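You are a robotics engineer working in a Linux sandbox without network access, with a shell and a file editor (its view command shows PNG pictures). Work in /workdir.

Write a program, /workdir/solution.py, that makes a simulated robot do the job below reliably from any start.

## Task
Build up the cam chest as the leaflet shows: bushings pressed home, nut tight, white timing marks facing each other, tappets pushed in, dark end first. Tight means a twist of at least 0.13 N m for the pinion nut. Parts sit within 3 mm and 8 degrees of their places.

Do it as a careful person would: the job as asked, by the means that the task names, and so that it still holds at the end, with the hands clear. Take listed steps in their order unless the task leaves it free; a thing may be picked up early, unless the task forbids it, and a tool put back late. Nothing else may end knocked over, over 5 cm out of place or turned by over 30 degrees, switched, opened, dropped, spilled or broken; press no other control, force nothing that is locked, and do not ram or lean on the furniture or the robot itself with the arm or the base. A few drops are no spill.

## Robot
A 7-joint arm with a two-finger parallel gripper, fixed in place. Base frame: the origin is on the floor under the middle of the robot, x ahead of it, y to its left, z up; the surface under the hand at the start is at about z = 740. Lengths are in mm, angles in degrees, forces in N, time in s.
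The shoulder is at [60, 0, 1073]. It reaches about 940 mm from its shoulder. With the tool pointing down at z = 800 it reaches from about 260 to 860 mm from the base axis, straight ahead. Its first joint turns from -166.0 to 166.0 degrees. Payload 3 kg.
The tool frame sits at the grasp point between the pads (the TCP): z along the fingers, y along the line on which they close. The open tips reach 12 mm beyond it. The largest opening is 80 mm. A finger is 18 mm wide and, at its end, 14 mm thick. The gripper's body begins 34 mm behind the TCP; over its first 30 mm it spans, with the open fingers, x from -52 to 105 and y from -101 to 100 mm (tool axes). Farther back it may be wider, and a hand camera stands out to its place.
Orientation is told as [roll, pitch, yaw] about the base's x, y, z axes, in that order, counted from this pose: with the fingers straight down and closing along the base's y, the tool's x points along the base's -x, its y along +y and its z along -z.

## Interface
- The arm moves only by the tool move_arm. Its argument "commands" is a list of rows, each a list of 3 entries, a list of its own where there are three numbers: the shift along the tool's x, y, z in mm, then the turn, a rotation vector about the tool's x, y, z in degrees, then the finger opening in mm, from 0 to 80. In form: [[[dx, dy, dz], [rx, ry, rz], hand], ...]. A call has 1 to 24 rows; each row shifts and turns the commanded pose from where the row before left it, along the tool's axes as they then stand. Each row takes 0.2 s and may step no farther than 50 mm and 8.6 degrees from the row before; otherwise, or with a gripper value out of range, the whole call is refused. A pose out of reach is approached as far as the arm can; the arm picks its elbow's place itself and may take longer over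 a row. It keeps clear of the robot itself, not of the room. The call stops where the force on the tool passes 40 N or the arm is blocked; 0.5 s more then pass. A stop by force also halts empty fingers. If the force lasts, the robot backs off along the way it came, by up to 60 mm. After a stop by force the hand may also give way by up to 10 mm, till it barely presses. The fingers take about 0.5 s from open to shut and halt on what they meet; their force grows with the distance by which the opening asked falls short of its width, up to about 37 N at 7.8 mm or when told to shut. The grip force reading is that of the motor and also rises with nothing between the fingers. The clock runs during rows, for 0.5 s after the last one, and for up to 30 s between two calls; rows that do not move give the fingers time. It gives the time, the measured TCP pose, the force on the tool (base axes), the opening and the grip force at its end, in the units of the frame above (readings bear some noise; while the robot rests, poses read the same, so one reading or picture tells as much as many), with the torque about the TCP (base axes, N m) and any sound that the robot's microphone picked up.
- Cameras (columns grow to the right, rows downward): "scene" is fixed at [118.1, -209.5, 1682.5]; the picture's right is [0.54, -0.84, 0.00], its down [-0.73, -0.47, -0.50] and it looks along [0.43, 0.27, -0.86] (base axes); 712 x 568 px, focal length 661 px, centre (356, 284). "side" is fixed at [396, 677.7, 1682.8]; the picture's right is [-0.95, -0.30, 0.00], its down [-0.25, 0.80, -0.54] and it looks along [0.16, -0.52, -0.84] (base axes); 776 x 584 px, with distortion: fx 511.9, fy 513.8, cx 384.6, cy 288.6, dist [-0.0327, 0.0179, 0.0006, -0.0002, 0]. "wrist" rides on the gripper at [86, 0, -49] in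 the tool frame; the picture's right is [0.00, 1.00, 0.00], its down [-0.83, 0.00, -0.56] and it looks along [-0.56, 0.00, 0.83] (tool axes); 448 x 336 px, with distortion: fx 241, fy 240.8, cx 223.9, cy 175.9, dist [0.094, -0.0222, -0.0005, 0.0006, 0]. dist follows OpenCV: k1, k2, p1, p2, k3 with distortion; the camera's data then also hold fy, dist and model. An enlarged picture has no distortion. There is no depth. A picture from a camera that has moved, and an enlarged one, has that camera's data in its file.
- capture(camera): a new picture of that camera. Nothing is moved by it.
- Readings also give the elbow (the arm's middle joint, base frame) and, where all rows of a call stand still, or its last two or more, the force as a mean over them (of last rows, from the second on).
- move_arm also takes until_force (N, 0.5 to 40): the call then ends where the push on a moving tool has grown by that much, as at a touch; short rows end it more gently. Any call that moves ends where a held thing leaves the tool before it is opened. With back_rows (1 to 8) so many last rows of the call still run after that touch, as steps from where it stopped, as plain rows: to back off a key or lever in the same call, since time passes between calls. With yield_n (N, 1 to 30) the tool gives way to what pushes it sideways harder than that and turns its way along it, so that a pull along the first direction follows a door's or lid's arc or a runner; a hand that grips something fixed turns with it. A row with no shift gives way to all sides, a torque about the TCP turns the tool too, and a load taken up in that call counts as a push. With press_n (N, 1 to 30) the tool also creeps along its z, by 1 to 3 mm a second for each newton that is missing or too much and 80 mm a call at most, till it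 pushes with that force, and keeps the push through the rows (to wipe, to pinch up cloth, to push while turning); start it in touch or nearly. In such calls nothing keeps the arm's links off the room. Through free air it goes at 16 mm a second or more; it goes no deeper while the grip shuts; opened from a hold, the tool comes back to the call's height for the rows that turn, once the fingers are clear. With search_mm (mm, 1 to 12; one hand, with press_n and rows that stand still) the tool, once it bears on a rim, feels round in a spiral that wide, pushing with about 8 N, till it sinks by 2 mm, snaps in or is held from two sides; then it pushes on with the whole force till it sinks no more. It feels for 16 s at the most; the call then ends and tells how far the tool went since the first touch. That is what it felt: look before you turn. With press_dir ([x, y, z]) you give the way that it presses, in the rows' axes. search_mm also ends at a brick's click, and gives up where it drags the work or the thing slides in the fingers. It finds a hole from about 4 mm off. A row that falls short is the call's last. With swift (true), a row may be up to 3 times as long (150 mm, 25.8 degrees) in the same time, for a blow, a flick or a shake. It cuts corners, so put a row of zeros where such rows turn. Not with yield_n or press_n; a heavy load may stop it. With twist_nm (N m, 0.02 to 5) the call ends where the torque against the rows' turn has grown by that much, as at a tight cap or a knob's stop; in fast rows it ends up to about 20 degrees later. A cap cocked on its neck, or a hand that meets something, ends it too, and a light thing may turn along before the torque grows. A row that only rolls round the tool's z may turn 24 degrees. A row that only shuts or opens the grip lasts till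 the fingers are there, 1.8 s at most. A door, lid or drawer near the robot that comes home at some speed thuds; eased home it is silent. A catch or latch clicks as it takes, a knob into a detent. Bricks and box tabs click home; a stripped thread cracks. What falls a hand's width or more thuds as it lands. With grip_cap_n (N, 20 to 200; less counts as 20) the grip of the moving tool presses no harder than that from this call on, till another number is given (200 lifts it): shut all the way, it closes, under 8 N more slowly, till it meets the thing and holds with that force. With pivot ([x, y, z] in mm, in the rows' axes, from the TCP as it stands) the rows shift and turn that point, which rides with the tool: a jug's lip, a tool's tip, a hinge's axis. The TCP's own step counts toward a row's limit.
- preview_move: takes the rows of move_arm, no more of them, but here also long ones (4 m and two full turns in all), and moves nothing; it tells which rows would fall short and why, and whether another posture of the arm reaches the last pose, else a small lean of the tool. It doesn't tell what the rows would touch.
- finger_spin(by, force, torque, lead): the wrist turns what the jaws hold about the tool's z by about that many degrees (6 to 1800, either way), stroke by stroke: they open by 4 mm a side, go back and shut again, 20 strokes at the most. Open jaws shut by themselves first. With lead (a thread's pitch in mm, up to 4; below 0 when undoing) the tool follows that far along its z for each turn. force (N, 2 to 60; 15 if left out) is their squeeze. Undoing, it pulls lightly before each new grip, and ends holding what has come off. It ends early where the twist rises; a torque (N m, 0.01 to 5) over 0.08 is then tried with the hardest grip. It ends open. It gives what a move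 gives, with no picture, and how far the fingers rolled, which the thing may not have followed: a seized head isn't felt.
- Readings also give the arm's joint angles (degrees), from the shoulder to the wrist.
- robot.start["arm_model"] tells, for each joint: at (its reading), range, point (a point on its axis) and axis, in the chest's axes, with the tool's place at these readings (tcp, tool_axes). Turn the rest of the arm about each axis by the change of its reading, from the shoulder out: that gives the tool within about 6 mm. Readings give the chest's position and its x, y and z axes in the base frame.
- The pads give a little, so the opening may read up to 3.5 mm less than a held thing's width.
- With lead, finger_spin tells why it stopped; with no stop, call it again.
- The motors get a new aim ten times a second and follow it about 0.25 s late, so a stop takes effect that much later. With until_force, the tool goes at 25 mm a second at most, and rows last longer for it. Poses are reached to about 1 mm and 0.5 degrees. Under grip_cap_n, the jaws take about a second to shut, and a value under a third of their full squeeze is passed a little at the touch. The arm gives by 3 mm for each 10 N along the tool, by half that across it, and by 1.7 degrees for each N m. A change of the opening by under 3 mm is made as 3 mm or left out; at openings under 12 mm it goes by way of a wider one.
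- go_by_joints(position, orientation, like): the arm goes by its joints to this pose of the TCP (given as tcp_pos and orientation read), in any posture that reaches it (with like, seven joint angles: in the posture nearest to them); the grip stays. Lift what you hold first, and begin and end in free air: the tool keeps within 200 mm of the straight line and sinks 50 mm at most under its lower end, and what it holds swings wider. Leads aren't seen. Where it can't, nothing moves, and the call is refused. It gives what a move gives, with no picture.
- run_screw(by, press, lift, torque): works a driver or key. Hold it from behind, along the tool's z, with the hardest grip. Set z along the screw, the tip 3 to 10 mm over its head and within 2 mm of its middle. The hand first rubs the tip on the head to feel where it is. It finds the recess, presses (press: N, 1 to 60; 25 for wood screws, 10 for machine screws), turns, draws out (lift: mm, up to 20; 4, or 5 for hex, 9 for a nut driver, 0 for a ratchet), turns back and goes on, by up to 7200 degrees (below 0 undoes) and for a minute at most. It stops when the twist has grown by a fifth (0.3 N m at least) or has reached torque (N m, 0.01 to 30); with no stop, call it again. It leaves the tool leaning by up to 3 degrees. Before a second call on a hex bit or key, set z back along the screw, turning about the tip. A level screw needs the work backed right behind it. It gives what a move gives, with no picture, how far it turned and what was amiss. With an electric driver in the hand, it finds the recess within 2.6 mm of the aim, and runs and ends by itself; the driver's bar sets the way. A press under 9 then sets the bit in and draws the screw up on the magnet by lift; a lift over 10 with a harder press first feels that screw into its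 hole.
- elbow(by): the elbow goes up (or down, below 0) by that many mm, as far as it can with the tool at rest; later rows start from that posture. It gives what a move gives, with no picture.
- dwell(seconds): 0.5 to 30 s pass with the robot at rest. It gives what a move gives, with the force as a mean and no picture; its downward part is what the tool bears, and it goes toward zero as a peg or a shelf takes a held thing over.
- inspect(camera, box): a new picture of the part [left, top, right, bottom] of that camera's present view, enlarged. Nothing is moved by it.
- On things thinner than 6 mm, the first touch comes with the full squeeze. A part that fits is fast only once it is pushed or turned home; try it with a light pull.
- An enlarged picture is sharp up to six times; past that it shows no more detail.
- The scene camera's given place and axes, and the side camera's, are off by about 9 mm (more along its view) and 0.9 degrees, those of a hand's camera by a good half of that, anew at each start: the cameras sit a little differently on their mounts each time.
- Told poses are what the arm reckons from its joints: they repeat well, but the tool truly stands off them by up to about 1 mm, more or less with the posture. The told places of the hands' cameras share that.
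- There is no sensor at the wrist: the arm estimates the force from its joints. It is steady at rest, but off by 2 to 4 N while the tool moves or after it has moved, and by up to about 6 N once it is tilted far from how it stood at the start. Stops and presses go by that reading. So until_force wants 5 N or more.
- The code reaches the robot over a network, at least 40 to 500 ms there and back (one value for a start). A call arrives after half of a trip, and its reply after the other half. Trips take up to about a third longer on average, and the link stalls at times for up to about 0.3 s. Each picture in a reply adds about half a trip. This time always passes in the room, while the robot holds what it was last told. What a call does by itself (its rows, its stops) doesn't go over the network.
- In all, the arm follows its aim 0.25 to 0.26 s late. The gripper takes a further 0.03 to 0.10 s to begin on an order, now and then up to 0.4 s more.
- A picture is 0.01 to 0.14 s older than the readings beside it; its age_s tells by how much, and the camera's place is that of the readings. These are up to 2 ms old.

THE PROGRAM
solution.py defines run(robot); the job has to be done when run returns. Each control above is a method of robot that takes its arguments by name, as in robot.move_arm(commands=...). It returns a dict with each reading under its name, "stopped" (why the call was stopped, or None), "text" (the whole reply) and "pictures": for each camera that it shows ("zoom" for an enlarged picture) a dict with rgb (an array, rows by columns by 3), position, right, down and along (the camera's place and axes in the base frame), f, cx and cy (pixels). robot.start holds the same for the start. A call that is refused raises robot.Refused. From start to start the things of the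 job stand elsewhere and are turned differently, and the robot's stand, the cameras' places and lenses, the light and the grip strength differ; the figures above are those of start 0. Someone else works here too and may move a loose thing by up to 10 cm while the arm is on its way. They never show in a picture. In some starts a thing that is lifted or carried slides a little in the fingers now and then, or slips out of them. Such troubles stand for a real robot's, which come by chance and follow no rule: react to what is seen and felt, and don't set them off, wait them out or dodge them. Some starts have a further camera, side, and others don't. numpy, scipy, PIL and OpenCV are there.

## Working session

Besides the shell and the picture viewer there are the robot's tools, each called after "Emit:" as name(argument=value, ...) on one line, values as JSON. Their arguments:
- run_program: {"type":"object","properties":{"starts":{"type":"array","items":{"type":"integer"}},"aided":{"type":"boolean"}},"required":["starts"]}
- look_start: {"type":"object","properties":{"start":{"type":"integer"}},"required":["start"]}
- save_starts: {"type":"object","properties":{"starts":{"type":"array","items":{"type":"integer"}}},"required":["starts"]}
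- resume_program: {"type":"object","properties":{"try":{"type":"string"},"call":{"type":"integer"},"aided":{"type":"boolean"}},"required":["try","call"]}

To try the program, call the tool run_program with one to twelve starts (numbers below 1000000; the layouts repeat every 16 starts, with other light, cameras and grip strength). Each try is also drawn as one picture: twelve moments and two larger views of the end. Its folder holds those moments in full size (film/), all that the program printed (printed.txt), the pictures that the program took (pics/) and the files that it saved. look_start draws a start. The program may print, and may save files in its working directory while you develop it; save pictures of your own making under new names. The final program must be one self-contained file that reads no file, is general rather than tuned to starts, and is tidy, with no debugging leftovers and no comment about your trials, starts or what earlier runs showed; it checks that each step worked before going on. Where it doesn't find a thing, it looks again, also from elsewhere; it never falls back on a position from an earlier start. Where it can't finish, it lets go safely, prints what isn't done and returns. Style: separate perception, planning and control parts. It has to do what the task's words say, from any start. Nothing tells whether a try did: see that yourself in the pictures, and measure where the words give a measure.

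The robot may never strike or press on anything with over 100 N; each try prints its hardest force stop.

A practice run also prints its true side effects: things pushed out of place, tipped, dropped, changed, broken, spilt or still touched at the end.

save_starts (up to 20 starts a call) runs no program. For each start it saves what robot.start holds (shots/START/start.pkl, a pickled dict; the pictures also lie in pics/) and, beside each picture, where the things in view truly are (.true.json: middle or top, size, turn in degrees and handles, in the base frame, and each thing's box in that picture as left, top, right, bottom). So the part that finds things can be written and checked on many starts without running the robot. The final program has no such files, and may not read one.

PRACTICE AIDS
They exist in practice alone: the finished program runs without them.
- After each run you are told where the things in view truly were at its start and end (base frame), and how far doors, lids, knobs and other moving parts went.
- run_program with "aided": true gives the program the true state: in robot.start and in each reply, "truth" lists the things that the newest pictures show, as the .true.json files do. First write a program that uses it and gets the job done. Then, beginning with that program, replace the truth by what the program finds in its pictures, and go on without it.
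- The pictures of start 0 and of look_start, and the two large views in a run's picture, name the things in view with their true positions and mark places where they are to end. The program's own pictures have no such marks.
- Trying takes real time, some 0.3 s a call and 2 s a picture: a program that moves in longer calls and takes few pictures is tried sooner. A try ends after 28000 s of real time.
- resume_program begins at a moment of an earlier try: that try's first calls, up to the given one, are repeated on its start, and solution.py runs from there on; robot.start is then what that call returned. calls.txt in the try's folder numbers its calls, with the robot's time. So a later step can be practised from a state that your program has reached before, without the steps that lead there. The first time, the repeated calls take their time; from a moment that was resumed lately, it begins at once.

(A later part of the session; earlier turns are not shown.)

```bash
cd /workdir; sed -n 1,330p src/c_perception.py
```

```text
# ======================================================================================
# Perception
# ======================================================================================

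class Mount:
    """How the hand camera truly sits, counted from its told place, and how it renders grey."""

    def __init__(self):
        self.error = Pose()
        self.white = np.float32([1, 0.85, 0.71])


def grain_of(image, strictness=1.0):
    """Each pixel's edge as a complex number: twice the direction across it, and a length from 0 (none) to 1."""
    across, down = (cv2.Sobel(image, cv2.CV_32F, *order, scale=1 / 8) for order in ((1, 0), (0, 1)))

    def total(product):
        return cv2.transform(product, np.ones((1, 3), np.float32))

    xx, yy, xy = total(across * across), total(down * down), total(across * down)
    faint = strictness * (1.5 + 0.02 * np.sqrt(total(image * image)))
    grain = (xx - yy + 2j * xy) / (xx + yy + faint ** 2 + 0.3 * cv2.blur(xx + yy, (5, 5)))
    grain[[0, -1]] = grain[:, [0, -1]] = 0
    return grain.astype(np.complex64)


class View:
    """One undistorted picture of the hand camera."""

    def __init__(self, picture, mount, opening):
        self.rgb = np.asarray(picture["rgb"], np.uint8)
        axes = np.array([picture["right"], picture["down"], picture["along"]], float).T
        self.told = Pose(picture["position"], Rotation.from_matrix(axes).as_matrix())
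        self.mount = mount
        self.f = float(picture["f"])
        self.centre = vec(picture["cx"], picture["cy"]) - 0.5
        self.size = vec(self.rgb.shape[1], self.rgb.shape[0])
        self.tool = self.told @ TOLD_CAMERA.inverse()
        self.fingers = [box.moved(self.tool) for box in finger_boxes(opening)]

    @cached_property
    def smooth(self):
        return cv2.GaussianBlur(self.rgb.astype(np.float32), (0, 0), 0.8)

    @cached_property
    def grain(self):
        return grain_of(self.smooth) * self.clear_of(self.fingers)

    def clear_of(self, solids):
        """A mask of the pixels that show none of these solids."""
        coarse = np.stack(np.meshgrid(*(np.arange(1.5, n, 4) for n in self.size)), -1)
        points = (self.camera.p + 1000 * self.rays(coarse)).reshape(-1, 3)
        hidden = np.any([solid.hides(points, self.camera.p, 1) for solid in solids], 0).reshape(coarse.shape[:2])
        return cv2.resize(hidden.astype(np.float32), self.rgb.shape[1::-1]) == 0

    @property
    def camera(self):
        return self.told @ self.mount.error

    def project(self, points):
        local = self.camera.local(points)
        return self.centre + self.f * local[..., :2] / np.maximum(local[..., 2:], 1.0)

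    def shows(self, pixels, border=3):
        return ((pixels >= border) & (pixels <= self.size - 1 - border)).all(-1)

    def scale(self, point):
        """Pixels per mm at that point."""
        return self.f / max(self.camera.local(point)[2], 1.0)

    def rays(self, pixels):
        flat = (np.asarray(pixels, float) - self.centre) / self.f
        return np.concatenate([flat, np.ones_like(flat[..., :1])], -1) @ self.camera.R.T

    def onto_level(self, pixels, height):
        eye, rays = self.camera.p, self.rays(pixels)
        return eye + rays * (height - eye[2]) / np.minimum(rays[..., 2:], -1e-3)

    def sees(self, point, border=3, screens=()):
        return bool(self.shows(self.project(point), border)
                    and not any(solid.hides(point[None], self.camera.p)[0] for solid in [*self.fingers, *screens]))

    def agreement(self, pixels, normals, shifts):
        """How well the picture's grain follows these edges, for each shift of them: about 0 by chance, 1 at best."""
        stride = vec(1, self.size[0])
        grain = self.grain.take((np.rint(pixels) @ stride).astype(int) + (np.rint(shifts) @ stride).astype(int)[:, None], mode="clip")
        wanted = (normals[:, 0] - 1j * normals[:, 1]) ** 2
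        wanted -= wanted.sum() / max(len(wanted), 1)
        return (grain @ wanted.astype(np.complex64)).real / max(np.abs(wanted).sum(), 30)

    def sample(self, pixels):
        """The colours at an array (rows, columns, 2) of pixels."""
        return cv2.remap(self.smooth, pixels.astype(np.float32), None, cv2.INTER_LINEAR, borderMode=cv2.BORDER_REPLICATE)

    def trace(self, shape, pose, screens=()):
        """The shape's visible edges: their points, their pixels and their normals in the picture."""
        eye = self.camera.p
        edges = unhidden(placed(shape.edges(pose.local(eye)), pose), eye, [*self.fingers, *screens], 0.7)
        pixels = self.project(edges[:, 0])
        along = unit(self.project(edges[:, 0] + 0.05 * edges[:, 1]) - pixels)
        keep = self.shows(pixels)
        return edges[keep, 0], pixels[keep], along[keep, ::-1] * (-1, 1)

    def nearest_edges(self, pixels, normals, reach):
        """Along each normal, the offset of the likeliest edge within about `reach` pixels, and a weight for it."""
        step = 0.5 if reach < 3 else 1.0
        offsets = np.arange(-np.ceil(2.5 * reach + 2), np.ceil(2.5 * reach + 2) + 0.1, step)
        line = pixels[:, None] + offsets[:, None] * normals[:, None]
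        aside = 1.5 * normals[:, None, ::-1] * (-1, 1)
        left, middle, right = self.sample(line - aside), self.sample(line), self.sample(line + aside)
        profile = (left + middle + right) / 3
        across = norm(profile[:, 2:] - profile[:, :-2]) / (2 * step)
        along = norm(right - left)[:, 1:-1] / 3
        faint = 2.0 + 0.025 * norm(profile[:, 1:-1])
        strength = across ** 2 / (across ** 2 + 3 * along ** 2 + faint ** 2)
        peak = (across[:, 1:-1] >= across[:, :-2]) & (across[:, 1:-1] > across[:, 2:])
        weights = peak * strength[:, 1:-1] * np.exp(-0.5 * (offsets[2:-2] / reach) ** 2)
        rows, best = np.arange(len(pixels)), weights.argmax(1)
        a, b, c = (across[rows, best + k] for k in range(3))
        return offsets[best + 2] + 0.5 * step * np.clip((a - c) / np.minimum(a - 2 * b + c, -1e-6), -1, 1), weights[rows, best]

    def misfit(self, shape, pose, reach, screens=()):
        """Edge points, the directions in which the picture would shift them, by how many mm, and weights."""
        points, pixels, normals = self.trace(shape, pose, screens)
        if len(points) == 0:
            return np.zeros((0, 3)), np.zeros((0, 3)), np.zeros(0), np.zeros(0)
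        camera = self.camera
        scales = self.f / camera.local(points)[:, 2]
        offsets, weights = self.nearest_edges(pixels, normals, max(0.9, reach * scales.mean()))
        depthward = -((pixels - self.centre) * normals).sum(1) / self.f
        return points, np.c_[normals, depthward] @ camera.R.T, offsets / scales, weights


def motion_rows(points, directions, about):
    """How far a shift (mm) and a turn (degrees) about a point carry each point along its direction."""
    return np.c_[directions, np.radians(np.cross(points - about, directions))]


def fit_pose(shape, pose, views, reaches, freedom, screens=(), about=None):
    """Moves a shape onto the edges in the views. Freedom: how far it may shift and turn in each axis of the frame `about`.

    Gives the pose and its support: the share of the edges that the pictures bear out, in the direction where it is least.
    """
    middle, size = pose @ shape.middle, norm(shape.lines[:, 0] - shape.middle).max()
    about = about or Pose(middle)
    before = [[solid for solid in screens if solid.hides(middle[None], view.camera.p, size)[0]] for view in views]
    stiffness = np.diag(1 / np.maximum(np.array(freedom, float), 1e-4) ** 2)
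    moved = np.zeros(6)
    for reach in reaches:
        misfits = [view.misfit(shape, pose, reach, solids) for view, solids in zip(views, before)]
        if sum(len(misfit[0]) for misfit in misfits) < 10:
            return pose, 0.0
        points, directions, gaps, weights = map(np.concatenate, zip(*misfits))
        rows = motion_rows(about.local(points), directions @ about.R, moved[:3])
        weighted = rows.T * weights / (3 * reach) ** 2
        step = np.linalg.solve(weighted @ rows + stiffness, weighted @ gaps - stiffness @ moved)
        pose = pose.turned(turn(about.R @ step[3:]), about @ moved[:3]).shifted(about.R @ step[:3])
        moved += step
    shares = np.linalg.solve(directions.T @ directions + np.eye(3), directions.T * weights @ directions + weights.mean() * np.eye(3))
    return pose, float(np.linalg.eigvals(shares).real.min()) * min(1, len(points) / 40)


def calibrate_roughly(chest, pose, sightings, mount):
    """Makes the chest's poses as spotted in single views agree, by moving the camera's mount."""
    marks = np.array([*chest.patches.values(), *(vec(x, y, chest.WALL_TOP) for x, y in chest.BOSSES)])
    seen = [(view, view.project(spotted @ marks)) for view, spotted in sightings]

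    def unpack(x):
        mount.error = Pose(x[4:7], turn(x[7:]))
        return Pose(pose.p + x[:3], yawed(x[3]) @ pose.R)

    def misses(x):
        points = unpack(x) @ marks
        return np.concatenate([(view.project(points) - pixels).ravel() for view, pixels in seen]
                              + [x / vec(20, 20, 10, 5, 8, 8, 8, 0.7, 0.7, 0.7)])

    return unpack(least_squares(misses, np.zeros(10), loss="soft_l1").x)


def calibrate(chest, pose, views, mount):
    """Fits the chest's pose and the camera's mount together to views from several sides."""
    stiffness = np.diag(1 / vec(20, 20, 5, 1e-3, 1e-3, 5, 8, 8, 8, 1, 1, 1) ** 2)
    support = 0.0
    for reach in (2, 1.5, 1, 1, 0.7, 0.5, 0.4, 0.4):
        rows, gaps, weights = [], [], []
        for view in views:
            points, directions, gap, weight = view.misfit(chest, pose, reach)
            camera = view.camera
            rows.append(np.c_[motion_rows(points, directions, pose.p),
                              -motion_rows(camera.local(points), directions @ camera.R, 0)])
            gaps.append(gap)
            weights.append(weight)
        rows, gaps, weights = np.vstack(rows), np.concatenate(gaps), np.concatenate(weights)
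        weighted = rows.T * weights / (3 * reach) ** 2
        step = np.linalg.solve(weighted @ rows + stiffness, weighted @ gaps)
        pose = pose.turned(turn(step[3:6]), pose.p).shifted(step[:3])
        mount.error = mount.error @ Pose(step[6:9], turn(step[9:]))
        support = float(weights.mean())
    return pose, support


PAINTS = ("red", "yellow", "green", "blue")
COLOURS = {
    "red": ((-16, 16), (0.4, 1)), "yellow": ((38, 64), (0.45, 1)), "green": ((80, 165), (0.22, 1)), "blue": ((195, 255), (0.3, 1)),
    "bronze": ((15, 41), (0.42, 1)), "brass": ((39, 70), (0.3, 1)), "steel": ((0, 360), (0, 0.42)),
}


def colour_mask(rgb, name):
    """Where an image has that colour's range of hue and saturation."""
    hue, saturation, value = cv2.split(cv2.cvtColor(np.asarray(rgb, np.float32) / 255, cv2.COLOR_RGB2HSV))
    (low, high), (palest, deepest) = COLOURS[name]
    return ((hue - low) % 360 <= high - low) & (saturation >= palest) & (saturation <= deepest) & (value > 0.06)


def colour_spots(view, name, height, smallest, largest):
    """Where spots of that colour and area (in square mm) would lie at that height."""
    _, _, stats, middles = cv2.connectedComponentsWithStats(colour_mask(view.smooth / view.mount.white, name).astype(np.uint8))
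    spots = view.onto_level(middles[1:], height)
    return [spot for spot, area in zip(spots, stats[1:, cv2.CC_STAT_AREA])
            if smallest < area / view.scale(spot) ** 2 < largest]


def spot_chest(chest, view, bench):
    """The chest's rough pose from the pattern of its four coloured patches, or None."""
    spots = {name: colour_spots(view, name, bench + chest.BLOCK_TOP, 40, 450) for name in PAINTS}
    best, best_count = None, 2.2
    for first, second in itertools.combinations(PAINTS, 2):
        span = chest.patches[second] - chest.patches[first]
        for a, b in itertools.product(spots[first], spots[second]):
            if abs(norm(b - a) / norm(span) - 1) < 0.12:
                R = yawed(heading(b - a) - heading(span))
                pose = Pose((a + b) / 2 - R @ (chest.patches[first] + span / 2), R)
                count = sum(np.exp(-(norm(np.array(spots[name]) - pose @ patch).min() / 14) ** 2)
                            for name, patch in chest.patches.items() if spots[name])
                if count > best_count:
                    best, best_count = pose, count
    if best is None:
        return None
    pose, support = fit_pose(chest, best, [view], (5, 4, 3, 2, 1.5, 1, 1), (20, 20, 20, 0, 0, 5))
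    return pose if support > 0.28 else None


def guess_chest(overview, bench):
    """A first guess at the chest: on the bench where the fixed camera looks."""
    eye, gaze = np.array(overview["position"]), np.array(overview["along"])
    place = eye + gaze * (bench - eye[2]) / gaze[2]
    return Thing(Chest(), Pose(place, yawed(heading(place))))


def grain_map(views, frame, low, high, height, cell):
    """The views' mean grain on a level plane: columns run along the frame's x, rows along its y."""
    size = tuple(np.ceil((np.array(high) - low) / cell).astype(int).tolist())
    total, count = np.zeros(size[::-1], np.complex64), np.full(size[::-1], 0.5, np.float32)
    for view in views:
        camera = view.camera
        plane = np.c_[cell * camera.R.T @ frame.R[:, :2], camera.local(frame @ vec(*low, height))]
        to_picture = np.r_[view.f * plane[:2] + np.outer(view.centre, plane[2]), plane[2:]]
        flags = cv2.INTER_LINEAR | cv2.WARP_INVERSE_MAP
        seen = cv2.erode(cv2.warpPerspective(view.clear_of(view.fingers).astype(np.uint8), to_picture, size, flags=flags), None)
        left, top, width, depth = cv2.boundingRect(seen)
        if min(width, depth) > 5:
            part = np.s_[top:top + depth, left:left + width]
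            total[part] += seen[part] * grain_of(cv2.warpPerspective(view.smooth, to_picture, size, flags=flags)[part])
            count += seen
    return total / count


def find_fixture(fixture, views, frame, low, high, yaws, taken=()):
    """A fixture where it is likeliest between two corners of a frame on the bench, away from those taken."""
    cell, reach = 2.0, int(norm(fixture.outlines[0][:, 0, :2]).max() / 2) + 2
    grains = [grain_map(views, frame, low, high, outline[0, 0, 2], cell) for outline in fixture.outlines]
    grain = cv2.copyMakeBorder(np.dstack(grains).view(np.float32), *[reach] * 4, cv2.BORDER_CONSTANT)
    best = best_yaw = 0
    for yaw in yaws:
        stencil = np.zeros((2 * reach + 1, 2 * reach + 1, len(grains)), np.complex64)
        for layer, outline in enumerate(fixture.outlines):
            points, tangents = placed(outline, Pose(R=yawed(yaw))).transpose(1, 2, 0)
            columns, rows = np.rint(points[:2] / cell).astype(int) + reach
            np.add.at(stencil, (rows, columns, layer), (tangents[1] - 1j * tangents[0]) ** 2 / len(outline))
        score = cv2.matchTemplate(grain, stencil.view(np.float32), cv2.TM_CCORR)
        best, best_yaw = np.maximum(score, best), np.where(score > best, yaw, best_yaw)
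    poses = [frame @ Pose((*(low + cell * pixel), 0), yawed(best_yaw[pixel[1], pixel[0]] + flip))
             for pixel in peaks(best, 12, 0.05) for flip in (0, 180)]
    poses = [pose for pose in poses if all(other.solids[0].distance(pose.p) > 15 for other in taken)]

    def best_fit(starts):
        fits = []
        for pose in starts:
            near = [view for view in views if view.shows(view.project(pose @ fixture.lines[::10, 0])).mean() > 0.2]
            fits.append(Thing(fixture, *fit_pose(fixture, pose, near, (3, 2, 1, 1), (8, 8, 0, 0, 0, 3))))
        return max(fits, key=lambda fit: fit.support)

    rough = best_fit([pose @ Pose(y * EY) for pose in poses[:6] or [frame] for y in (0, -9, 9, -18, 18)]).pose
    return best_fit([rough @ Pose((x, y, 0)) for x, y in itertools.product((0, -8, 8), repeat=2)])


def peaks(score, spacing, least):
    """The pixels with the highest scores, best first, no two nearer than the spacing."""
    score, found = score.astype(np.float32), []
    while (best := cv2.minMaxLoc(score))[1] > least:
        found.append(best[3])
        cv2.circle(score, best[3], int(spacing), least - 1, -1)
    return np.array(found, int).reshape(-1, 2)


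def busy_spots(view, height, known):
    """Pixels round which edges of all directions gather, as at a small part, away from the known solids."""
    scale = view.scale(view.onto_level(view.size / 2, height))
    clear = view.clear_of([*known, *view.fingers])
    grain = grain_of(view.smooth, 2.0)
    grain *= np.abs(grain) * clear
    real, imaginary, size = cv2.split(cv2.GaussianBlur(np.dstack([grain.real, grain.imag, np.abs(grain)]), (0, 0), 7 * scale))
    busy = size - np.hypot(real, imaginary)
    return peaks(busy * (busy > 0.85 * ndimage.maximum_filter(busy, int(9 * scale))), 16 * scale, 0.045)


def spots_round(view, place, radius):
    """Evenly spread pixels within about that many mm of a place."""
    steps = np.arange(-radius, radius + 1, 20)
    pixels = view.project(place) + view.scale(place) * np.array(list(itertools.product(steps, steps)))
    return pixels[view.shows(pixels)]


def spin_by_marks(kind, pose, views, screens=()):
    """Turns a gear about its axis till its white marks lie where the views show them."""
    angles = np.arange(360.0)
    spots = (np.array(kind.mark_radii)[:, None, None] * level(angles) + (kind.face[1] + 0.3) * EZ).reshape(-1, 3)
```

```bash
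cd /workdir; sed -n 331,600p src/c_perception.py
```

```text
    total, count = np.zeros(360), np.full(360, 0.5)
    for view in views:
        eye, pixels = view.camera.p, view.project(pose @ spots).reshape(-1, 360, 2)
        hidden = np.any([solid.hides(pose @ spots, eye) for solid in [*Thing(kind, pose).solids, *view.fingers, *screens]], 0)
        seen = (view.shows(pixels) & ~hidden.reshape(-1, 360)).all(0)
        pale = np.log((view.sample(pixels) / view.mount.white).min(-1) + 8)
        contrast = pale - np.maximum(np.roll(pale, 14, 1), np.roll(pale, -14, 1))
        total += seen * np.sort(contrast, 0)[:3].mean(0).clip(0)
        count += seen
    white = ndimage.gaussian_filter1d(total / count, 3, mode="wrap")
    score = sum(np.interp(angles + mark, angles, white, period=360) for mark in kind.marks)
    return pose @ Pose(R=yawed(angles[score.argmax()]))


def fit_part(kind, pose, views, screens=(), freedom=(4, 4, 4, 15, 15, 15), about=None, spin_known=False):
    """A part at its exact pose, from a rough one."""
    pose, _ = fit_pose(kind, pose, views, (2.5, 2, 1.5, 1.5, 1, 1), freedom, screens, about)
    starts = [pose]
    if kind.marks and pose.axis[2] > -0.1:
        starts = [pose] * spin_known + [spin_by_marks(kind, pose, views, screens)]
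    fits = [fit_pose(kind, start, views, (1.5, 1, 0.7, 0.5, 0.4, 0.4), freedom, screens, about) for start in starts]
    return Thing(kind, *max(fits, key=lambda fit: fit[1]))


def sight_in_hand(kind, hold, contact, view, screens):
    """A held part's pose in the tool's frame, as a view shows it. It may have slid along the pads or turned between them.

    One view tells little of the distance along its line of sight, so any but an upright slide counts only where it is plain.
    """
    held = view.tool @ hold
    pads = Pose(held @ contact, view.tool.R @ turn(heading(view.tool.R[2, ::-2]) * EY))
    if len(view.trace(kind, held, screens)[0]) < 40:
        return hold

    def best_fit(starts, slide):
        starts = [held.turned(turn(pitch * pads.R[:, 1]), pads.p).shifted(pads.R @ (aside, 0, up)) for aside, up, pitch in starts]
        fits = [fit_pose(kind, start, [view], (2.5, 2, 1.5, 1, 1, 0.7, 0.5, 0.4), (slide, 0.15, 3, 0.5, 6, 2), screens, pads)
                for start in starts]
        return max(((support - 0.004 * norm(pose.p - held.p) - 0.003 * angle_between(pose.axis, held.axis), pose)
                    for pose, support in fits), key=lambda found: found[0])

    merit, pose = best_fit(itertools.product([0], (0, 3, -3, -6, -9), [0]), 0.3)
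    freer = best_fit(itertools.product([0], (0, -4, 4), (0, -10, 10)), 4)
    if max(merit, freer[0]) < Finder.SURE:
        freer = best_fit(itertools.product((-7, 0, 7), (-9, -3, 3, 9), range(-45, 46, 15)), 4)
    if freer[0] > merit + 0.07:
        merit, pose = freer
    return view.tool.inverse() @ pose if merit > Finder.PRESENT else hold


def rest_axes(kind, tilt):
    """The ways that a part may be turned when it rests with this tilt."""
    if tilt % 180 == 0:
        return [turn(tilt * EY) @ yawed(spin) for spin in kind.spins]
    yaws = range(0, 180 if kind.reversible and tilt == 90 else 360, 12 if 30 < tilt < 150 else 24)
    return [yawed(yaw) @ turn(tilt * EY) @ yawed(30) for yaw in yaws]


def hunch_at(kind, tilt, view, pixel, ground, reach=12):
    """The resting pose near that pixel that agrees best with one view, and its score."""
    axes, anchor = rest_axes(kind, tilt), kind.face[1] * EZ if kind.colour in PAINTS else kind.middle
    rise = ((axes[0] @ anchor)[2] - kind.lowest(axes[0])) * EZ
    spot = ground.hit(view.camera.p - rise, view.rays(pixel)) + rise
    scale = view.scale(spot)
    steps = np.arange(-int(reach * scale), int(reach * scale) + 1, 2 if scale * kind.radius > 22 else 1)
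    shifts = np.stack(np.meshgrid(steps, steps), -1).reshape(-1, 2)
    best = (-1.0, None)
    for R in axes:
        _, pixels, normals = view.trace(kind, Pose(spot - R @ anchor, R))
        every = 1 + len(pixels) // 90
        scores = view.agreement(pixels[::every], normals[::every], shifts)
        if scores.max() > best[0]:
            best = (scores.max(), Pose(view.onto_level(pixel + shifts[scores.argmax()], spot[2]) - R @ anchor, R))
    return best


def sweep(kind, pose, view, views, screens, bench):
    """Slides a pose found in one view along its line of sight till the other views agree best with it."""
    middle = pose @ kind.middle
    sight = view.camera.p - middle
    lifts = np.arange(max(-24, round(bench - pose.p[2] - kind.lowest(pose.R)) - 6), 46)[:, None] * sight / sight[2]
    scores, count = np.zeros(len(lifts)), 0.5
    for other in views:
        if norm(other.told.p - view.told.p) > 20 and other.sees(middle, 8, screens):
            _, pixels, normals = other.trace(kind, pose)
            scores += other.agreement(pixels, normals, other.project(middle + lifts) - other.project(middle))
            count += 1
    best = (scores - 0.002 * np.abs(lifts[:, 2])).argmax()
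    return scores[best] / count, pose.shifted(lifts[best])


def has_its_colour(kind, pose, views):
    """Whether the part's face has the right colour in half of the views. Tipped metal mirrors the bench and always passes."""
    if kind.colour not in PAINTS and pose.axis[2] < 0.7:
        return True
    votes = []
    for view in views:
        spots = unhidden(ring((kind.face[1] + 0.1) * EZ, kind.face[0]), pose.local(view.camera.p), kind.solids)
        pixels = view.project(unhidden(placed(spots, pose), view.camera.p, view.fingers)[:, 0])
        if view.shows(pixels).sum() > 5:
            colour = np.median(view.sample(pixels[view.shows(pixels)][None]), 1, keepdims=True)
            votes += [colour_mask(colour / view.mount.white, kind.colour).item()] * bool(colour.max() < 250)
    return 2 * sum(votes) >= len(votes)


def credit(kind, pose, views, screens):
    """How far a fit's support can be trusted: fully only if more than one view shows much of the part, in its colour."""
    shares = [len(view.trace(kind, pose, screens)[0]) / len(kind.edges(pose.local(view.camera.p))) for view in views]
    return min(1.0, np.minimum(shares, 0.55).sum() / 0.8) * (1.0 if has_its_colour(kind, pose, views) else 0.5)


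def balance_white(chest, pose, views, mount):
    """Takes the bare metal between the chest's coloured patches as grey."""
    spots = pose @ np.array([seat @ vec(-48.3, y, chest.BLOCK_TOP) for seat in chest.SEATS.values() for y in (-14, 14)])
    colours = np.vstack([view.sample(view.project(spots)[None])[0][[view.sees(spot) for spot in spots]] for view in views])
    mount.white = np.median(colours / colours.max(1, keepdims=True).clip(1), 0)


class Ground:
    """What a lost part may have come down on: the bench, the chest and the parts that are in it."""

    def __init__(self, scene):
        self.levels = scene.bench + np.arange(104, -1, -2)
        self.obstacles = Obstacles([solid for thing in (scene.chest, *scene.fitted) for solid in thing.solids])

    def hit(self, start, way=-EZ):
        points = start + np.outer((self.levels - start[2]) / min(way[2], -1e-3), way)
        return points[np.r_[(self.obstacles.distances(points[:-1]) == 0).any(0), True].argmax()]


class Scene:
    """What is known to be on the bench."""

    LOW, HIGH = (-280, -520), (330, 530)

    def __init__(self, chest):
        self.chest, self.fixtures, self.loose, self.fitted = chest, [], [], []

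    @property
    def bench(self):
        return self.chest.pose.p[2]

    def missing(self, kind):
        return NEEDED[kind] - sum(part.kind is kind for part in self.loose + self.fitted)

    def loose_ones(self, kind):
        return [part for part in self.loose if part.kind is kind]

    def forget(self, part):
        self.loose.remove(min(self.loose, key=lambda known: norm(known.middle - part.middle)))

    def parts_solids(self, but=()):
        return [solid for part in self.loose + self.fitted if part not in but for solid in part.solids]

    def solids(self, but=()):
        return [solid for thing in (self.chest, *self.fixtures) for solid in thing.solids] + self.parts_solids(but)

    def at_rest(self, part):
        """A fitted pose made square to the bench if it nearly is, and kept out of it."""
        pose, tilt = part.pose, angle_between(part.pose.axis, EZ)
        if abs(wrap(tilt, 90)) < 5:
            square = yawed(heading(pose.axis)) @ turn((tilt - wrap(tilt, 90)) * EY) @ EZ
            pose = pose.turned(swing(pose.axis, square), pose @ (part.kind.face[1] * EZ))
        return Thing(part.kind, pose.raised(max(0, self.bench - pose.p[2] - part.kind.lowest(pose.R))), part.support)

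    def screens(self):
        """The large solids that may hide a part."""
        return [solid.moved(self.chest.pose) for solid in self.chest.kind.screens] + self.cards()

    def cards(self):
        return [thing.solids[0] for thing in self.fixtures if thing.kind is LEAFLET]

    def refit(self, part, views):
        """A part at the pose that fresh views give it."""
        screens = self.screens() + self.parts_solids(but=[part])
        return self.at_rest(fit_part(part.kind, part.pose, views, screens, (3, 3, 0.5, 2, 2, 6), spin_known=True))

    def showing(self, part, views):
        """The views that have a part's place in plain sight."""
        screens = self.screens() + self.parts_solids(but=[part])
        return [view for view in views if view.sees(part.middle, 30, screens)]

    def still_there(self, part, views):
        seen = self.refit(part, views)
        return seen.support > Finder.PRESENT and norm(seen.middle - part.middle) < 4

    def recount(self, views):
        """Forgets the loose parts whose places are seen empty in several views."""
        self.loose = [part for part in self.loose if len(near := self.showing(part, views)) < 2 or self.still_there(part, near)]

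    def lined_up(self, part, way, views):
        """A part as the views show it in that place or up to some way out of it, or None."""
        kind, home, screens = part.kind, part.pose, self.screens() + self.parts_solids()
        seen = max((fit_part(kind, home @ Pose(out * EZ, yawed(spin)), views, screens, (0.2, 0.2, 3, 0.5, 0.5, 6), home, True)
                    for out in np.arange(0, way, 4) for spin in kind.spins), key=lambda fit: fit.support)
        return seen if seen.support > Finder.PRESENT else None

    def find_fixtures(self, views):
        """Finds the leaflet and the trays, and the parts that lie in the trays' slots."""
        frame = self.chest.pose
        self.fixtures = [find_fixture(LEAFLET, views, frame, (120, -350), (350, 350), np.arange(-30, 30, 0.7))]
        for fixture in TRAYS:
            self.fixtures.append(find_fixture(fixture, views, frame, self.LOW, self.HIGH, range(0, 180, 3), self.fixtures))
            for pose in [self.fixtures[-1].pose @ slot for slot in fixture.slots]:
                part = fit_part(fixture.load, pose, [view for view in views if view.sees(pose.p)], freedom=(3, 3, 2, 3, 3, 3))
                if part.support > Finder.PRESENT:
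                    self.loose.append(self.at_rest(part))


class Finder:
    """Looks in a set of views for the parts that a scene is missing: at the busy spots, and everywhere round a place."""

    SURE, PRESENT, DOUBTFUL = 0.41, 0.33, 0.2

    def __init__(self, scene, views, place=None, radius=0):
        self.scene, self.views, self.screens, self.ground = scene, views, scene.screens(), Ground(scene)
        self.hints = [(view, pixel) for view in views if place is not None for pixel in spots_round(view, place, radius)]
        self.spots = {view: busy_spots(view, scene.bench + 10, self.screens) for view in views}
        self.pass_over(scene.parts_solids())

    def pass_over(self, solids):
        """Drops the busy spots that these solids account for."""
        for view, solid in itertools.product(self.views, solids):
            pixels = self.spots[view]
            self.spots[view] = pixels[~solid.hides(view.onto_level(pixels, self.scene.bench), view.camera.p, 7)]

    def leads(self, kind, tilt):
        if kind.colour in PAINTS and tilt < 80:
            return [(view, view.project(spot)) for view in self.views
                    for spot in colour_spots(view, kind.colour, self.scene.bench + 45, 150, 3500) if view.sees(spot, 0, self.scene.cards())]
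        return [(view, pixel) for view, pixels in self.spots.items() for pixel in pixels] + self.hints

    def candidates(self, kind, tilt):
        """Parts of that kind that seem to rest with about that tilt, best supported first."""
        hunches = [(*hunch_at(kind, tilt, view, pixel, self.ground), view) for view, pixel in self.leads(kind, tilt)]
        swept = [(score, *sweep(kind, pose, view, self.views, self.screens, self.scene.bench))
                 for score, pose, view in sorted(hunches, key=lambda hunch: -hunch[0])[:60]]
        parts, screens = [], self.screens + self.scene.parts_solids()
        for _, _, pose in sorted(swept, key=lambda hunch: -hunch[0] - 1.5 * hunch[1]):
            middle = pose @ kind.middle
            earlier = [part.support for part in parts if norm(part.middle - middle) < 10]
            if len(parts) < 12 and len(earlier) < 3 and max(earlier, default=0) < 0.48 and not self.is_known(Thing(kind, pose)):
                near = [view for view in self.views if view.sees(middle, 5, self.screens)]
                parts.append(fit_part(kind, pose, near, screens))
                parts[-1].support *= credit(kind, parts[-1].pose, near, screens)
        return sorted(parts, key=lambda part: -part.support)

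    def is_known(self, part):
        return any(known.kind is part.kind and norm(known.middle - part.middle) < 6 for known in self.scene.loose + self.scene.fitted)

    def is_new(self, part):
        """Whether a part takes up room that nothing else does."""
        scene = self.scene
        solids = [*scene.chest.solids, *scene.parts_solids(), *(fixture.solids[0] for fixture in scene.fixtures)]
        return not self.is_known(part) and all(solid.distance(part.middle) > min(2, part.kind.length - 4) for solid in solids)

    def take_stock(self):
        """Adds the missing parts that the views show beyond doubt to the scene, and gives the doubtful ones."""
        doubtful = []
        for rank, kind in itertools.product(range(5), NEEDED):
            if rank < len(kind.tilts) and self.scene.missing(kind):
                for part in self.candidates(kind, kind.tilts[rank]):
                    if part.support > self.SURE and self.scene.missing(kind) and self.is_new(part):
                        self.scene.loose.append(self.scene.at_rest(part))
                        self.pass_over(part.solids)
                    elif part.support > self.DOUBTFUL:
                        doubtful.append(part)
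        return sorted(filter(self.is_new, doubtful), key=lambda part: -part.support)
```

```bash
cd /workdir; cat src/d_planning.py
```

```text
# ======================================================================================
# Planning
# ======================================================================================

@dataclass(frozen=True)
class Grip:
    """How a sort of part is taken: across its axis at some height on it, or else by its two ends.

    Bites: how far the tips may reach past that point, best first. Leans: the angles between hand and axis with which it
    can be fitted. Sides: the headings that it offers, if not all. Slack: the tilt from which it rights itself when put down.
    Skew: how far the jaws are out of square with it till they shut.
    """

    height: float
    width: float
    bites: tuple
    leans: tuple = (0,)
    sides: tuple = ()
    slack: float = 0.0
    play: float = 8.0
    endwise: bool = False
    skew: float = 0.0

    @property
    def opening(self):
        return self.width + self.play

    @property
    def point(self):
        return self.height * EZ

    def tool_on(self, part, side, lean, bite):
        """The tool's pose for this grip. A leaning hand takes a low part with its lower corner."""
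        R = part.pose.R @ yawed(side) @ turn(self.skew * EX) @ turn(lean * (EX if self.endwise else EY)) @ DOWN
        is_low = (part.pose.R @ self.point)[2] - part.kind.lowest(part.pose.R) < 8
        return Pose(part.pose @ self.point - R @ (-np.clip(10 * R[2, 0], -5, 5) * is_low, 0, FINGER_TIP - bite), R)

    def makeshifts(self):
        """Narrower and skewed versions of the grip, for getting a part out of a tight spot."""
        return [replace(self, skew=skew, play=5 + abs(skew) / 3, bites=(7, 4, 2, 0.5)) for skew in (0, 12, -12, 24, -24)]

    def clamped(self, hold):
        """A part's pose in the tool's frame once the pads have centred it and squared it up."""
        contact, squared = hold @ self.point, unit(hold.axis * ((0, 1, 0) if self.endwise else (1, 0, 1)))
        return hold.turned(swing(hold.axis, squared), contact).shifted(-contact * EY)


GRIPS = {
    BUSHING: [Grip(15.6, 24.8, (9, 6, 4, 2.5, 0.5), slack=26), Grip(10, 19.5, (6, 2), slack=15, endwise=True)],
    WORM: [Grip(23, 25, (6, 4), slack=15), Grip(15.5, 30.5, (6, 2), slack=15, endwise=True)],
    PINION: [Grip(5, 30.5, (3.3, 2, 0.7), sides=tuple(80 + np.arange(22) * 180 / 11), slack=20),
             Grip(5, 9.5, (6, 2), slack=15, endwise=True)],
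    NUT: [Grip(5.5, 16.6, (3.7, 2.5, 1), sides=tuple(range(0, 360, 15)), slack=20), Grip(5.5, 10.5, (5, 2), slack=15, endwise=True)],
    SHIM: [Grip(1.5, 25.3, (4, 0.5, -0.3), sides=tuple(range(0, 360, 10)), slack=25, play=6.7)],
    TAPPET: [Grip(37.5, 18.5, (9.7, 8, 5.5), leans=(90, -90)), Grip(18, 18.5, (8, 4)), Grip(58, 18.5, (8, 4))],
    **dict.fromkeys(GEARS.values(), [Grip(63, 15.5, (9.5, 7, 5), leans=(0, 20, -20, 30, -30, 40, -40)),
                                     Grip(7, 14, (7, 4)), Grip(45, 56, (9, 5))]),
}


@dataclass
class Move:
    """Take a part with the tool at some pose, and let go of it at the target: in its place, or on the bench with some tilt."""

    part: Thing
    grip: Grip
    tool: Pose
    target: Pose = None
    tilt: float = None

    @property
    def hold(self):
        return self.tool.inverse() @ self.part.pose

    @property
    def bite(self):
        return FINGER_TIP - (self.hold @ self.grip.point)[2]

    @property
    def final(self):
        return self.tilt is None


def backed_off(tool):
    """The pose from which the fingers go in over a part."""
    return tool.shifted(-28 * tool.axis)


def cheapest(options):
    """The possible ones of some (cost, option) pairs, cheapest first."""
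    return sorted((option for option in options if option[0] < np.inf), key=lambda option: option[0])


@cache
def finger_points(opening):
    return np.vstack([box.skin(4) for box in finger_boxes(opening)])


PAD_POINTS = Box((-8, 0, -6), (8, 0, FINGER_TIP - 1)).skin(2)
BODY_POINTS = np.vstack([box.skin(spacing) for box, spacing in zip(HAND_BODY, (8, 16, 10, 14, 11))])


def eye_at(eye, yaw, pitch):
    """The tool's pose that puts the hand camera at that place."""
    R = yawed(yaw) @ turn(pitch * EY) @ DOWN
    return Pose(eye - R @ TOLD_CAMERA.p, R)


def looking_at(point, distance, yaw, pitch):
    pose = eye_at(point, yaw, pitch)
    return pose.shifted(-distance * pose.R @ TOLD_CAMERA.axis)


class Planner:
    """Chooses holds, places to put things down and routes that keep the hand and the arm clear of the scene."""

    HOVER = 200

    def __init__(self, kinematics, scene):
        self.kinematics, self.scene, self.failed = kinematics, scene, []

    def hover(self, tool):
        """The pose over that one from which a held part clears all that is on the bench."""
        return tool.raised(max(0, self.scene.bench + self.HOVER - tool.p[2]))

    def bearing(self, place):
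        return heading(place - self.kinematics.shoulder)

    def lookouts(self):
        """High poses from which to look for the chest, beginning where it is thought to be."""
        first = self.bearing(self.scene.chest.pose.p)
        middle = vec(*self.kinematics.shoulder[:2], self.scene.bench + 380)
        return [eye_at(middle + out * level(first + aside), first + aside, 12)
                for out in (400, 330) for aside in (0, -35, 35, -70, 70, -105, 105)]

    def chest_stations(self):
        chest = self.scene.chest.pose
        return [looking_at(chest @ vec(10, 0, 60), distance, chest.yaw + yaw, pitch)
                for yaw, pitch, distance in ((0, 30, 300), (-80, 0, 240), (0, 0, 200), (90, 0, 240), (170, 0, 220), (160, 28, 300))]

    def survey_stations(self):
        """Poses that show the whole bench. For its far half the hand turns so that the camera is outermost."""
        chest, stations = self.scene.chest.pose, []
        for far, places in ((True, (0, 170, 320, 460)), (False, (490, 340, 170, 0, -170, -340, -490)), (True, (-460, -320, -170))):
            for eye in chest @ [(90 if far else -130, y, 340) for y in places]:
                bearing = self.bearing(eye)
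                eye -= level(bearing) * max(0, norm((eye - self.kinematics.shoulder)[:2]) - (800 if far else 560))
                stations.append(eye_at(eye, bearing + 180, 30) if far else eye_at(eye, (bearing + chest.yaw) / 2, 24))
        return stations

    def nooks(self):
        """Places in the chest and on the trays where a lost part is easily overlooked."""
        return ([self.scene.chest.pose @ vec(20, y, 60) for y in (0, -90, 90)],
                [tray.pose @ vec(0, y, 25) for tray in self.scene.fixtures if tray.kind in TRAYS for y in (-50, 50)])

    def stations_round(self, place, distance):
        """Poses with a clear view of a place, each from a side as unlike the earlier ones as can be."""
        obstacles, screens = Obstacles(self.scene.solids()), [solid for solid in self.scene.screens() if solid.distance(place) > 5]
        stations = [looking_at(place, distance + more, self.bearing(place) + yaw, pitch)
                    for yaw in range(-90, 200, 30) for pitch, more in ((0, 30), (15, 0), (34, 0), (55, 30))]
        stations = [station for _, station in cheapest((self.cost(station, 80, obstacles), station) for station in stations)
                    if not any(solid.hides(place[None], station @ TOLD_CAMERA.p)[0] for solid in screens)]
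        sights = []
        while stations:
            station = max(stations, key=lambda s: min([45] + [angle_between(s.R @ TOLD_CAMERA.axis, sight) for sight in sights]))
            stations.remove(station)
            sights.append(station.R @ TOLD_CAMERA.axis)
            yield station

    def arm_gap(self, joints, obstacles):
        """The least room round the hand's neck, the wrist and the forearm."""
        tool, points, _ = self.kinematics.forward(joints)
        balls = np.vstack([tool @ np.outer((-130, -170, -215), EZ), np.linspace(points[4], points[3], 5)])
        room = np.minimum(obstacles.distances(balls).min(0), balls[:, 2] - self.scene.bench)
        return (room - (50, 52, 65, 95, 90, 80, 80, 90)).min()

    def can_rise(self, tool, above):
        """Whether the leaflet, which overhangs the bench, leaves room to go straight up from a pose to the posture above it."""
        if not self.scene.cards():
            return True
        cards, top = Obstacles(self.scene.cards()), self.hover(tool)
        return (all((cards.gaps(tool.towards(top, share) @ BODY_POINTS) > 8 + 6 * share).all() for share in (1, 0.75, 0.5, 0.25))
                and self.arm_gap(above, cards) > 2)

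    def cost(self, tool, opening, obstacles):
        """How awkward a pose of the hand is: infinite where it would touch something or is out of reach."""
        if tool.axis[2] > -0.4 or self.kinematics.is_too_far(tool):
            return np.inf
        fingers, body = tool @ finger_points(opening), tool @ BODY_POINTS
        if fingers[:, 2].min() < self.scene.bench + 0.7 or body[:, 2].min() < self.scene.bench + 6:
            return np.inf
        finger_gaps = obstacles.gaps(fingers) - 1
        if (finger_gaps < 0).any() or ((body_gaps := obstacles.gaps(body) - 6) < 0).any():
            return np.inf
        above = self.kinematics.solve(self.hover(tool))
        joints = self.kinematics.solve(tool, above)
        margin = min(self.kinematics.margin(above), self.kinematics.margin(joints)) - 3
        if margin < 0 or (arm_gap := self.arm_gap(joints, obstacles)) < 0 or not self.can_rise(tool, above):
            return np.inf
        tight = np.exp(-np.r_[finger_gaps / 3, body_gaps / 8, arm_gap / 20, margin / 10]).sum()
        return tight + angle_between(tool.axis, -EZ) / 30

    def pick_cost(self, move, obstacles):
        """Like `cost`, but the way in and the shutting fingers have to be clear too, and picks that have failed count against it."""
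        grip, tool = move.grip, move.tool
        cost = self.cost(tool, grip.opening, obstacles)
        if cost == np.inf or (obstacles.gaps(tool @ finger_points(grip.width)) < 0.2).any():
            return np.inf
        own, hand = Obstacles(move.part.solids), tool @ np.vstack([finger_points(grip.opening), BODY_POINTS])
        if any(own.distances(hand - back * tool.axis).min() < 1.2 for back in (0, 6, 14)):
            return np.inf
        if any(own.distances(tool @ (PAD_POINTS + side * grip.width * EY)).min() > 0.8 for side in (0.5, -0.5)):
            return np.inf
        failures = sum(norm(tool.p - failed.p) < 8 and norm(turn_of(tool.R.T @ failed.R)) < 14 for failed in self.failed)
        return cost + 0.2 * self.cost(backed_off(tool), grip.opening, obstacles) + (2 * failures if failures < 2 else np.inf)

    def picks(self, part, grip, leans, obstacles, every_side=False):
        """The costs and ways to pick a part up with these leans, best first."""
        found = []
        for lean in leans:
            sides = [side for side in grip.sides or heading(part.pose.R[2]) + np.arange(0, 360, 10)
                     if grip.tool_on(part, side, lean, 0).axis[2] < -0.4]
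            for rank, bite in enumerate(grip.bites):
                moves = [Move(part, grip, grip.tool_on(part, side, lean, bite)) for side in sides]
                options = cheapest((self.pick_cost(move, obstacles) + 1.5 * rank + abs(lean) / 60, move) for move in moves)
                found += options if every_side else options[:1]
        return cheapest(found)

    def best_goal(self, step, hold, grip, obstacles, shortfalls=(0,)):
        """The goal of a step that a part in this hold is best brought to, or as little short of it as need be. None if there is none."""
        for shortfall in shortfalls:
            goals = [goal.shifted(shortfall * goal.axis) for goal in step.goals]
            costs = (self.cost(goal.shifted(goal.axis) @ hold.inverse(), grip.opening, obstacles) for goal in goals)
            if options := cheapest(zip(costs, goals)):
                return options[0][1]
        return None

    def free_spots(self, obstacles, count=3):
        """Roomy places that are easy to reach, away from the bench's edges."""
        grid = np.array(list(itertools.product(range(-190, 151, 20), range(-330, 431, 20), [0])))
        spots, inland = self.scene.chest.pose @ grid, np.minimum(grid[:, :2] - Scene.LOW, Scene.HIGH - grid[:, :2]).min(1)
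        reach = norm((spots - self.kinematics.shoulder)[:, :2])
        room = obstacles.distances(spots + 10 * EZ).min(0)
        worth = room.clip(0, 100) + 0.5 * inland.clip(0, 170) - 0.3 * (np.abs(reach - 520) - 90).clip(0)
        found = []
        for _ in range(count):
            found.append(spots[worth.argmax()])
            worth[norm(spots - found[-1]) < 90] = -np.inf
        return found

    def put_downs(self, move, tilt, spots, obstacles):
        """The costs and ways to end a move on one of the spots, so that the part settles with that tilt."""
        kind, grip, hold = move.part.kind, move.grip, move.hold
        pitches = sorted(range(-60, 61), key=abs)
        misses = [abs(angle_between(turn(pitch * EY) @ DOWN @ hold.axis, EZ) - tilt) for pitch in pitches]
        options = {next(((pitch, miss) for pitch, miss in zip(pitches, misses) if miss <= 0.6 + share * grip.slack), None)
                   for share in (0, 0.4, 0.7, 1)} - {None}
        found = []
        for (pitch, miss), spot, yaw in itertools.product(options, spots, range(0, 360, 30)):
            R = yawed(yaw) @ turn(pitch * EY) @ DOWN @ hold.R
            target = Pose(spot - R @ kind.middle * (1, 1, 0) + (0.5 - kind.lowest(R)) * EZ, R)
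            found.append((self.cost(target @ hold.inverse(), grip.opening, obstacles) + miss / 12, replace(move, target=target, tilt=tilt)))
        return cheapest(found)

    def resting_place(self, move):
        """Where a part that can't be fitted after all is put: on a free spot, or else back where it was."""
        obstacles = Obstacles(self.scene.solids())
        spots = self.free_spots(obstacles)
        return next((shift.target for tilt in move.part.kind.tilts for _, shift in self.put_downs(move, tilt, spots, obstacles)),
                    move.part.pose.raised(0.5))

    def upright(self, place, opening, tool):
        """A clear pose at a place with the fingers straight down, turned as much like that pose of the tool as can be."""
        obstacles = Obstacles(self.scene.solids())
        poses = [Pose(place, yawed(yaw) @ swing(tool.axis, -EZ) @ tool.R) for yaw in sorted(range(-180, 180, 20), key=abs)]
        return next((pose for pose in poses if self.cost(pose, opening, obstacles) < np.inf), poses[0])

    def fitting(self, part, step, obstacles):
        """A move that takes a part straight to its place in a step, or None."""
        grip = GRIPS[part.kind][0]
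        for lean in grip.leans if step else ():
            for _, move in self.picks(part.ways_round()[0], grip, [lean], obstacles, every_side=len(step.spins) == 1):
                if goal := self.best_goal(step, move.hold, grip, obstacles):
                    return replace(move, target=goal)
        return None

    def next_move(self, part, step=None, ignored=None):
        """The next move on a part's way to its place in a step, or without a step to a free spot. None if there is none."""
        kind, obstacles = part.kind, Obstacles(self.scene.solids(but=(part, ignored)))
        spots = self.free_spots(obstacles)

        @cache
        def all_picks(thing, grip):
            leans = (90, -90) if grip.endwise else range(-180, 180, 15 if grip.skew else 5)
            return cheapest(pick for way in thing.ways_round() for pick in self.picks(way, grip, leans, obstacles))

        def shifts(thing, grip, tilt):
            options = ([(cost + more, shift) for more, shift in self.put_downs(move, tilt, spots, obstacles)]
                       for cost, move in all_picks(thing, grip))
            return [move for _, move in cheapest(sum(itertools.islice(filter(None, options), 5), []))]

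        def standing_up(thing):
            return next(iter(shifts(thing, GRIPS[kind][0], kind.rests[0])), None)

        def laying_down(thing):
            for move in (move for grip in GRIPS[kind] for move in shifts(thing, grip, kind.rests[-1])[:8]):
                laid = Thing(kind, settled(kind, move.target, move.tilt))
                if self.fitting(laid, step, obstacles) or standing_up(laid):
                    return move
            return None

        def fetching(thing):
            tilts = (angle_between(thing.pose.axis, EZ), *kind.rests)
            grips = (grip for looser in zip(*map(Grip.makeshifts, GRIPS[kind])) for grip in looser)
            return next((move for grip in grips for tilt in tilts for move in shifts(thing, grip, tilt)), None)

        topples = GRIPS[kind][0].slack == 0 and part.pose.axis[2] < 0.9
        first, second = (laying_down, standing_up) if topples else (standing_up, laying_down)
        return self.fitting(part, step, obstacles) or first(part) or second(part) or fetching(part)

    def moves(self, step):
        """Moves for a step, or None for each that is impossible: straight ones, then by way of the bench, then of neighbours."""
        parts = sorted(self.scene.loose_ones(step.kind), key=lambda part: norm(part.middle - self.kinematics.shoulder))
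        yield from (self.fitting(part, step, Obstacles(self.scene.solids(but=[part]))) for part in parts)
        yield from (self.next_move(part, step) for part in parts)
        for part in parts:
            for other in sorted(self.scene.loose, key=lambda other: norm(other.middle - part.middle))[1:4]:
                if norm(other.middle - part.middle) < 170 and self.next_move(part, step, ignored=other):
                    yield self.next_move(other)

    def plan(self, step):
        move = next(filter(None, self.moves(step)), None)
        if move is None and self.failed:
            self.failed.clear()
            return self.plan(step)
        return move

    def is_clear(self, start, end, opening, load, obstacles):
        """Whether the joints can go straight from one posture to another."""
        for joints in np.linspace(start, end, 2 + int(np.abs(end - start).max() / 5))[1:]:
            hand = self.kinematics.forward(joints)[0] @ np.vstack([finger_points(opening)[::3], BODY_POINTS[::3], *load])
            if (obstacles.gaps(hand) < 12).any() or hand[:, 2].min() < self.scene.bench + 60 or self.arm_gap(joints, obstacles) < 0:
                return False
        return True

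    def route(self, joints, goal, opening, load=()):
        """Poses with their postures by way of which the arm gets to a goal, or None."""
        obstacles = Obstacles(self.scene.solids())

        def drawn_in(pose):
            out = (pose.p - self.kinematics.shoulder) * (1, 1, 0)
            place = pose.p - out + unit(out) * np.clip(norm(out), 400, 500)
            return Pose((*place[:2], self.scene.bench + 330), swing(pose.axis, -EZ) @ pose.R)

        here = self.kinematics.forward(joints)[0]
        for stops in ([], [drawn_in(goal)], [drawn_in(here)], [drawn_in(here), drawn_in(goal)],
                      [here.raised(150), drawn_in(goal)], [drawn_in(here), goal.raised(150)]):
            postures = [joints] + [self.kinematics.solve(pose) for pose in (*stops, goal)]
            if (all(self.kinematics.margin(posture) > 1 for posture in postures[1:])
                    and all(self.is_clear(a, b, opening, load, obstacles) for a, b in itertools.pairwise(postures))):
                return list(zip((*stops, goal), postures[1:]))
        return None


def settled(kind, pose, tilt):
    """Where a part that is let go of just over the bench comes to rest with that tilt."""
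    R = swing(pose.axis, yawed(heading(pose.axis)) @ turn(tilt * EY) @ EZ) @ pose.R
    return Pose(pose.p, R).raised(kind.lowest(pose.R) - 0.5 - kind.lowest(R))


@dataclass
class Step:
    """One part to be fitted: its home, how far it slides into it, and how far short of home it is let go of."""

    name: str
    kind: Kind
    home: Pose
    stroke: float
    short: float = 0.0
    spins: tuple = tuple(range(0, 360, 10))

    @property
    def goals(self):
        return [self.home @ Pose(self.short * EZ, yawed(spin)) for spin in self.spins]

    def mouth(self, goal):
        """The pose just outside the part's place from which it slides to a goal."""
        return goal.shifted((self.stroke - self.short + 3) * goal.axis)

    def is_home(self, part):
        """Whether a part that is lined up with its place is all the way in, and turned rightly if it has marks."""
        return (part is not None and -4 < self.home.local(part.pose.p)[2] < 2.5
                and (not self.kind.marks or norm(turn_of(self.home.R.T @ part.pose.R)) < 7))


def leaflet_steps(chest):
    """The job in the leaflet's order, for a chest at that pose."""
    def over(place, height):
        return chest @ Pose(place + height * EZ)

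    seats, shaft = Chest.SEATS, Chest.SHAFT
    guide = Pose((-10.6, 0, Chest.GUIDE_HEIGHT), turn(-90 * EY))
    return [*(Step(f"{name} bushing", BUSHING, over(seat.p, 28.6), 11.4, short=0.8) for name, seat in seats.items()),
            Step("worm", WORM, over(shaft, 40), 55),
            Step("pinion", PINION, over(shaft, 71), 24, spins=(0,)),
            Step("nut", NUT, over(shaft, 81), 14, short=8.5),
            *(Step(gear.name, gear, over(seats[name].p, 31), 17.6, spins=(0,)) for name, gear in GEARS.items()),
            *(Step(f"{name} shim", SHIM, over(seat.p, 81), 22.5, short=5) for name, seat in seats.items()),
            *(Step(f"{name} tappet", TAPPET, chest @ seat @ guide, 50, short=25) for name, seat in seats.items())]


NUT_LEAD, NUT_TORQUE = 1.25, 0.2
NUDGES = [Pose(aside * level(way), yawed(spin)) for aside, way, spin in (
    (0, 0, 0), (0, 0, 4), (0, 0, -4), (0.8, 0, 0), (0.8, 180, 0), (0.8, 90, 2), (0.8, 270, -2), (0, 0, 8), (0, 0, -8),
    *((1.6, way, 0) for way in range(30, 360, 60)))]
```

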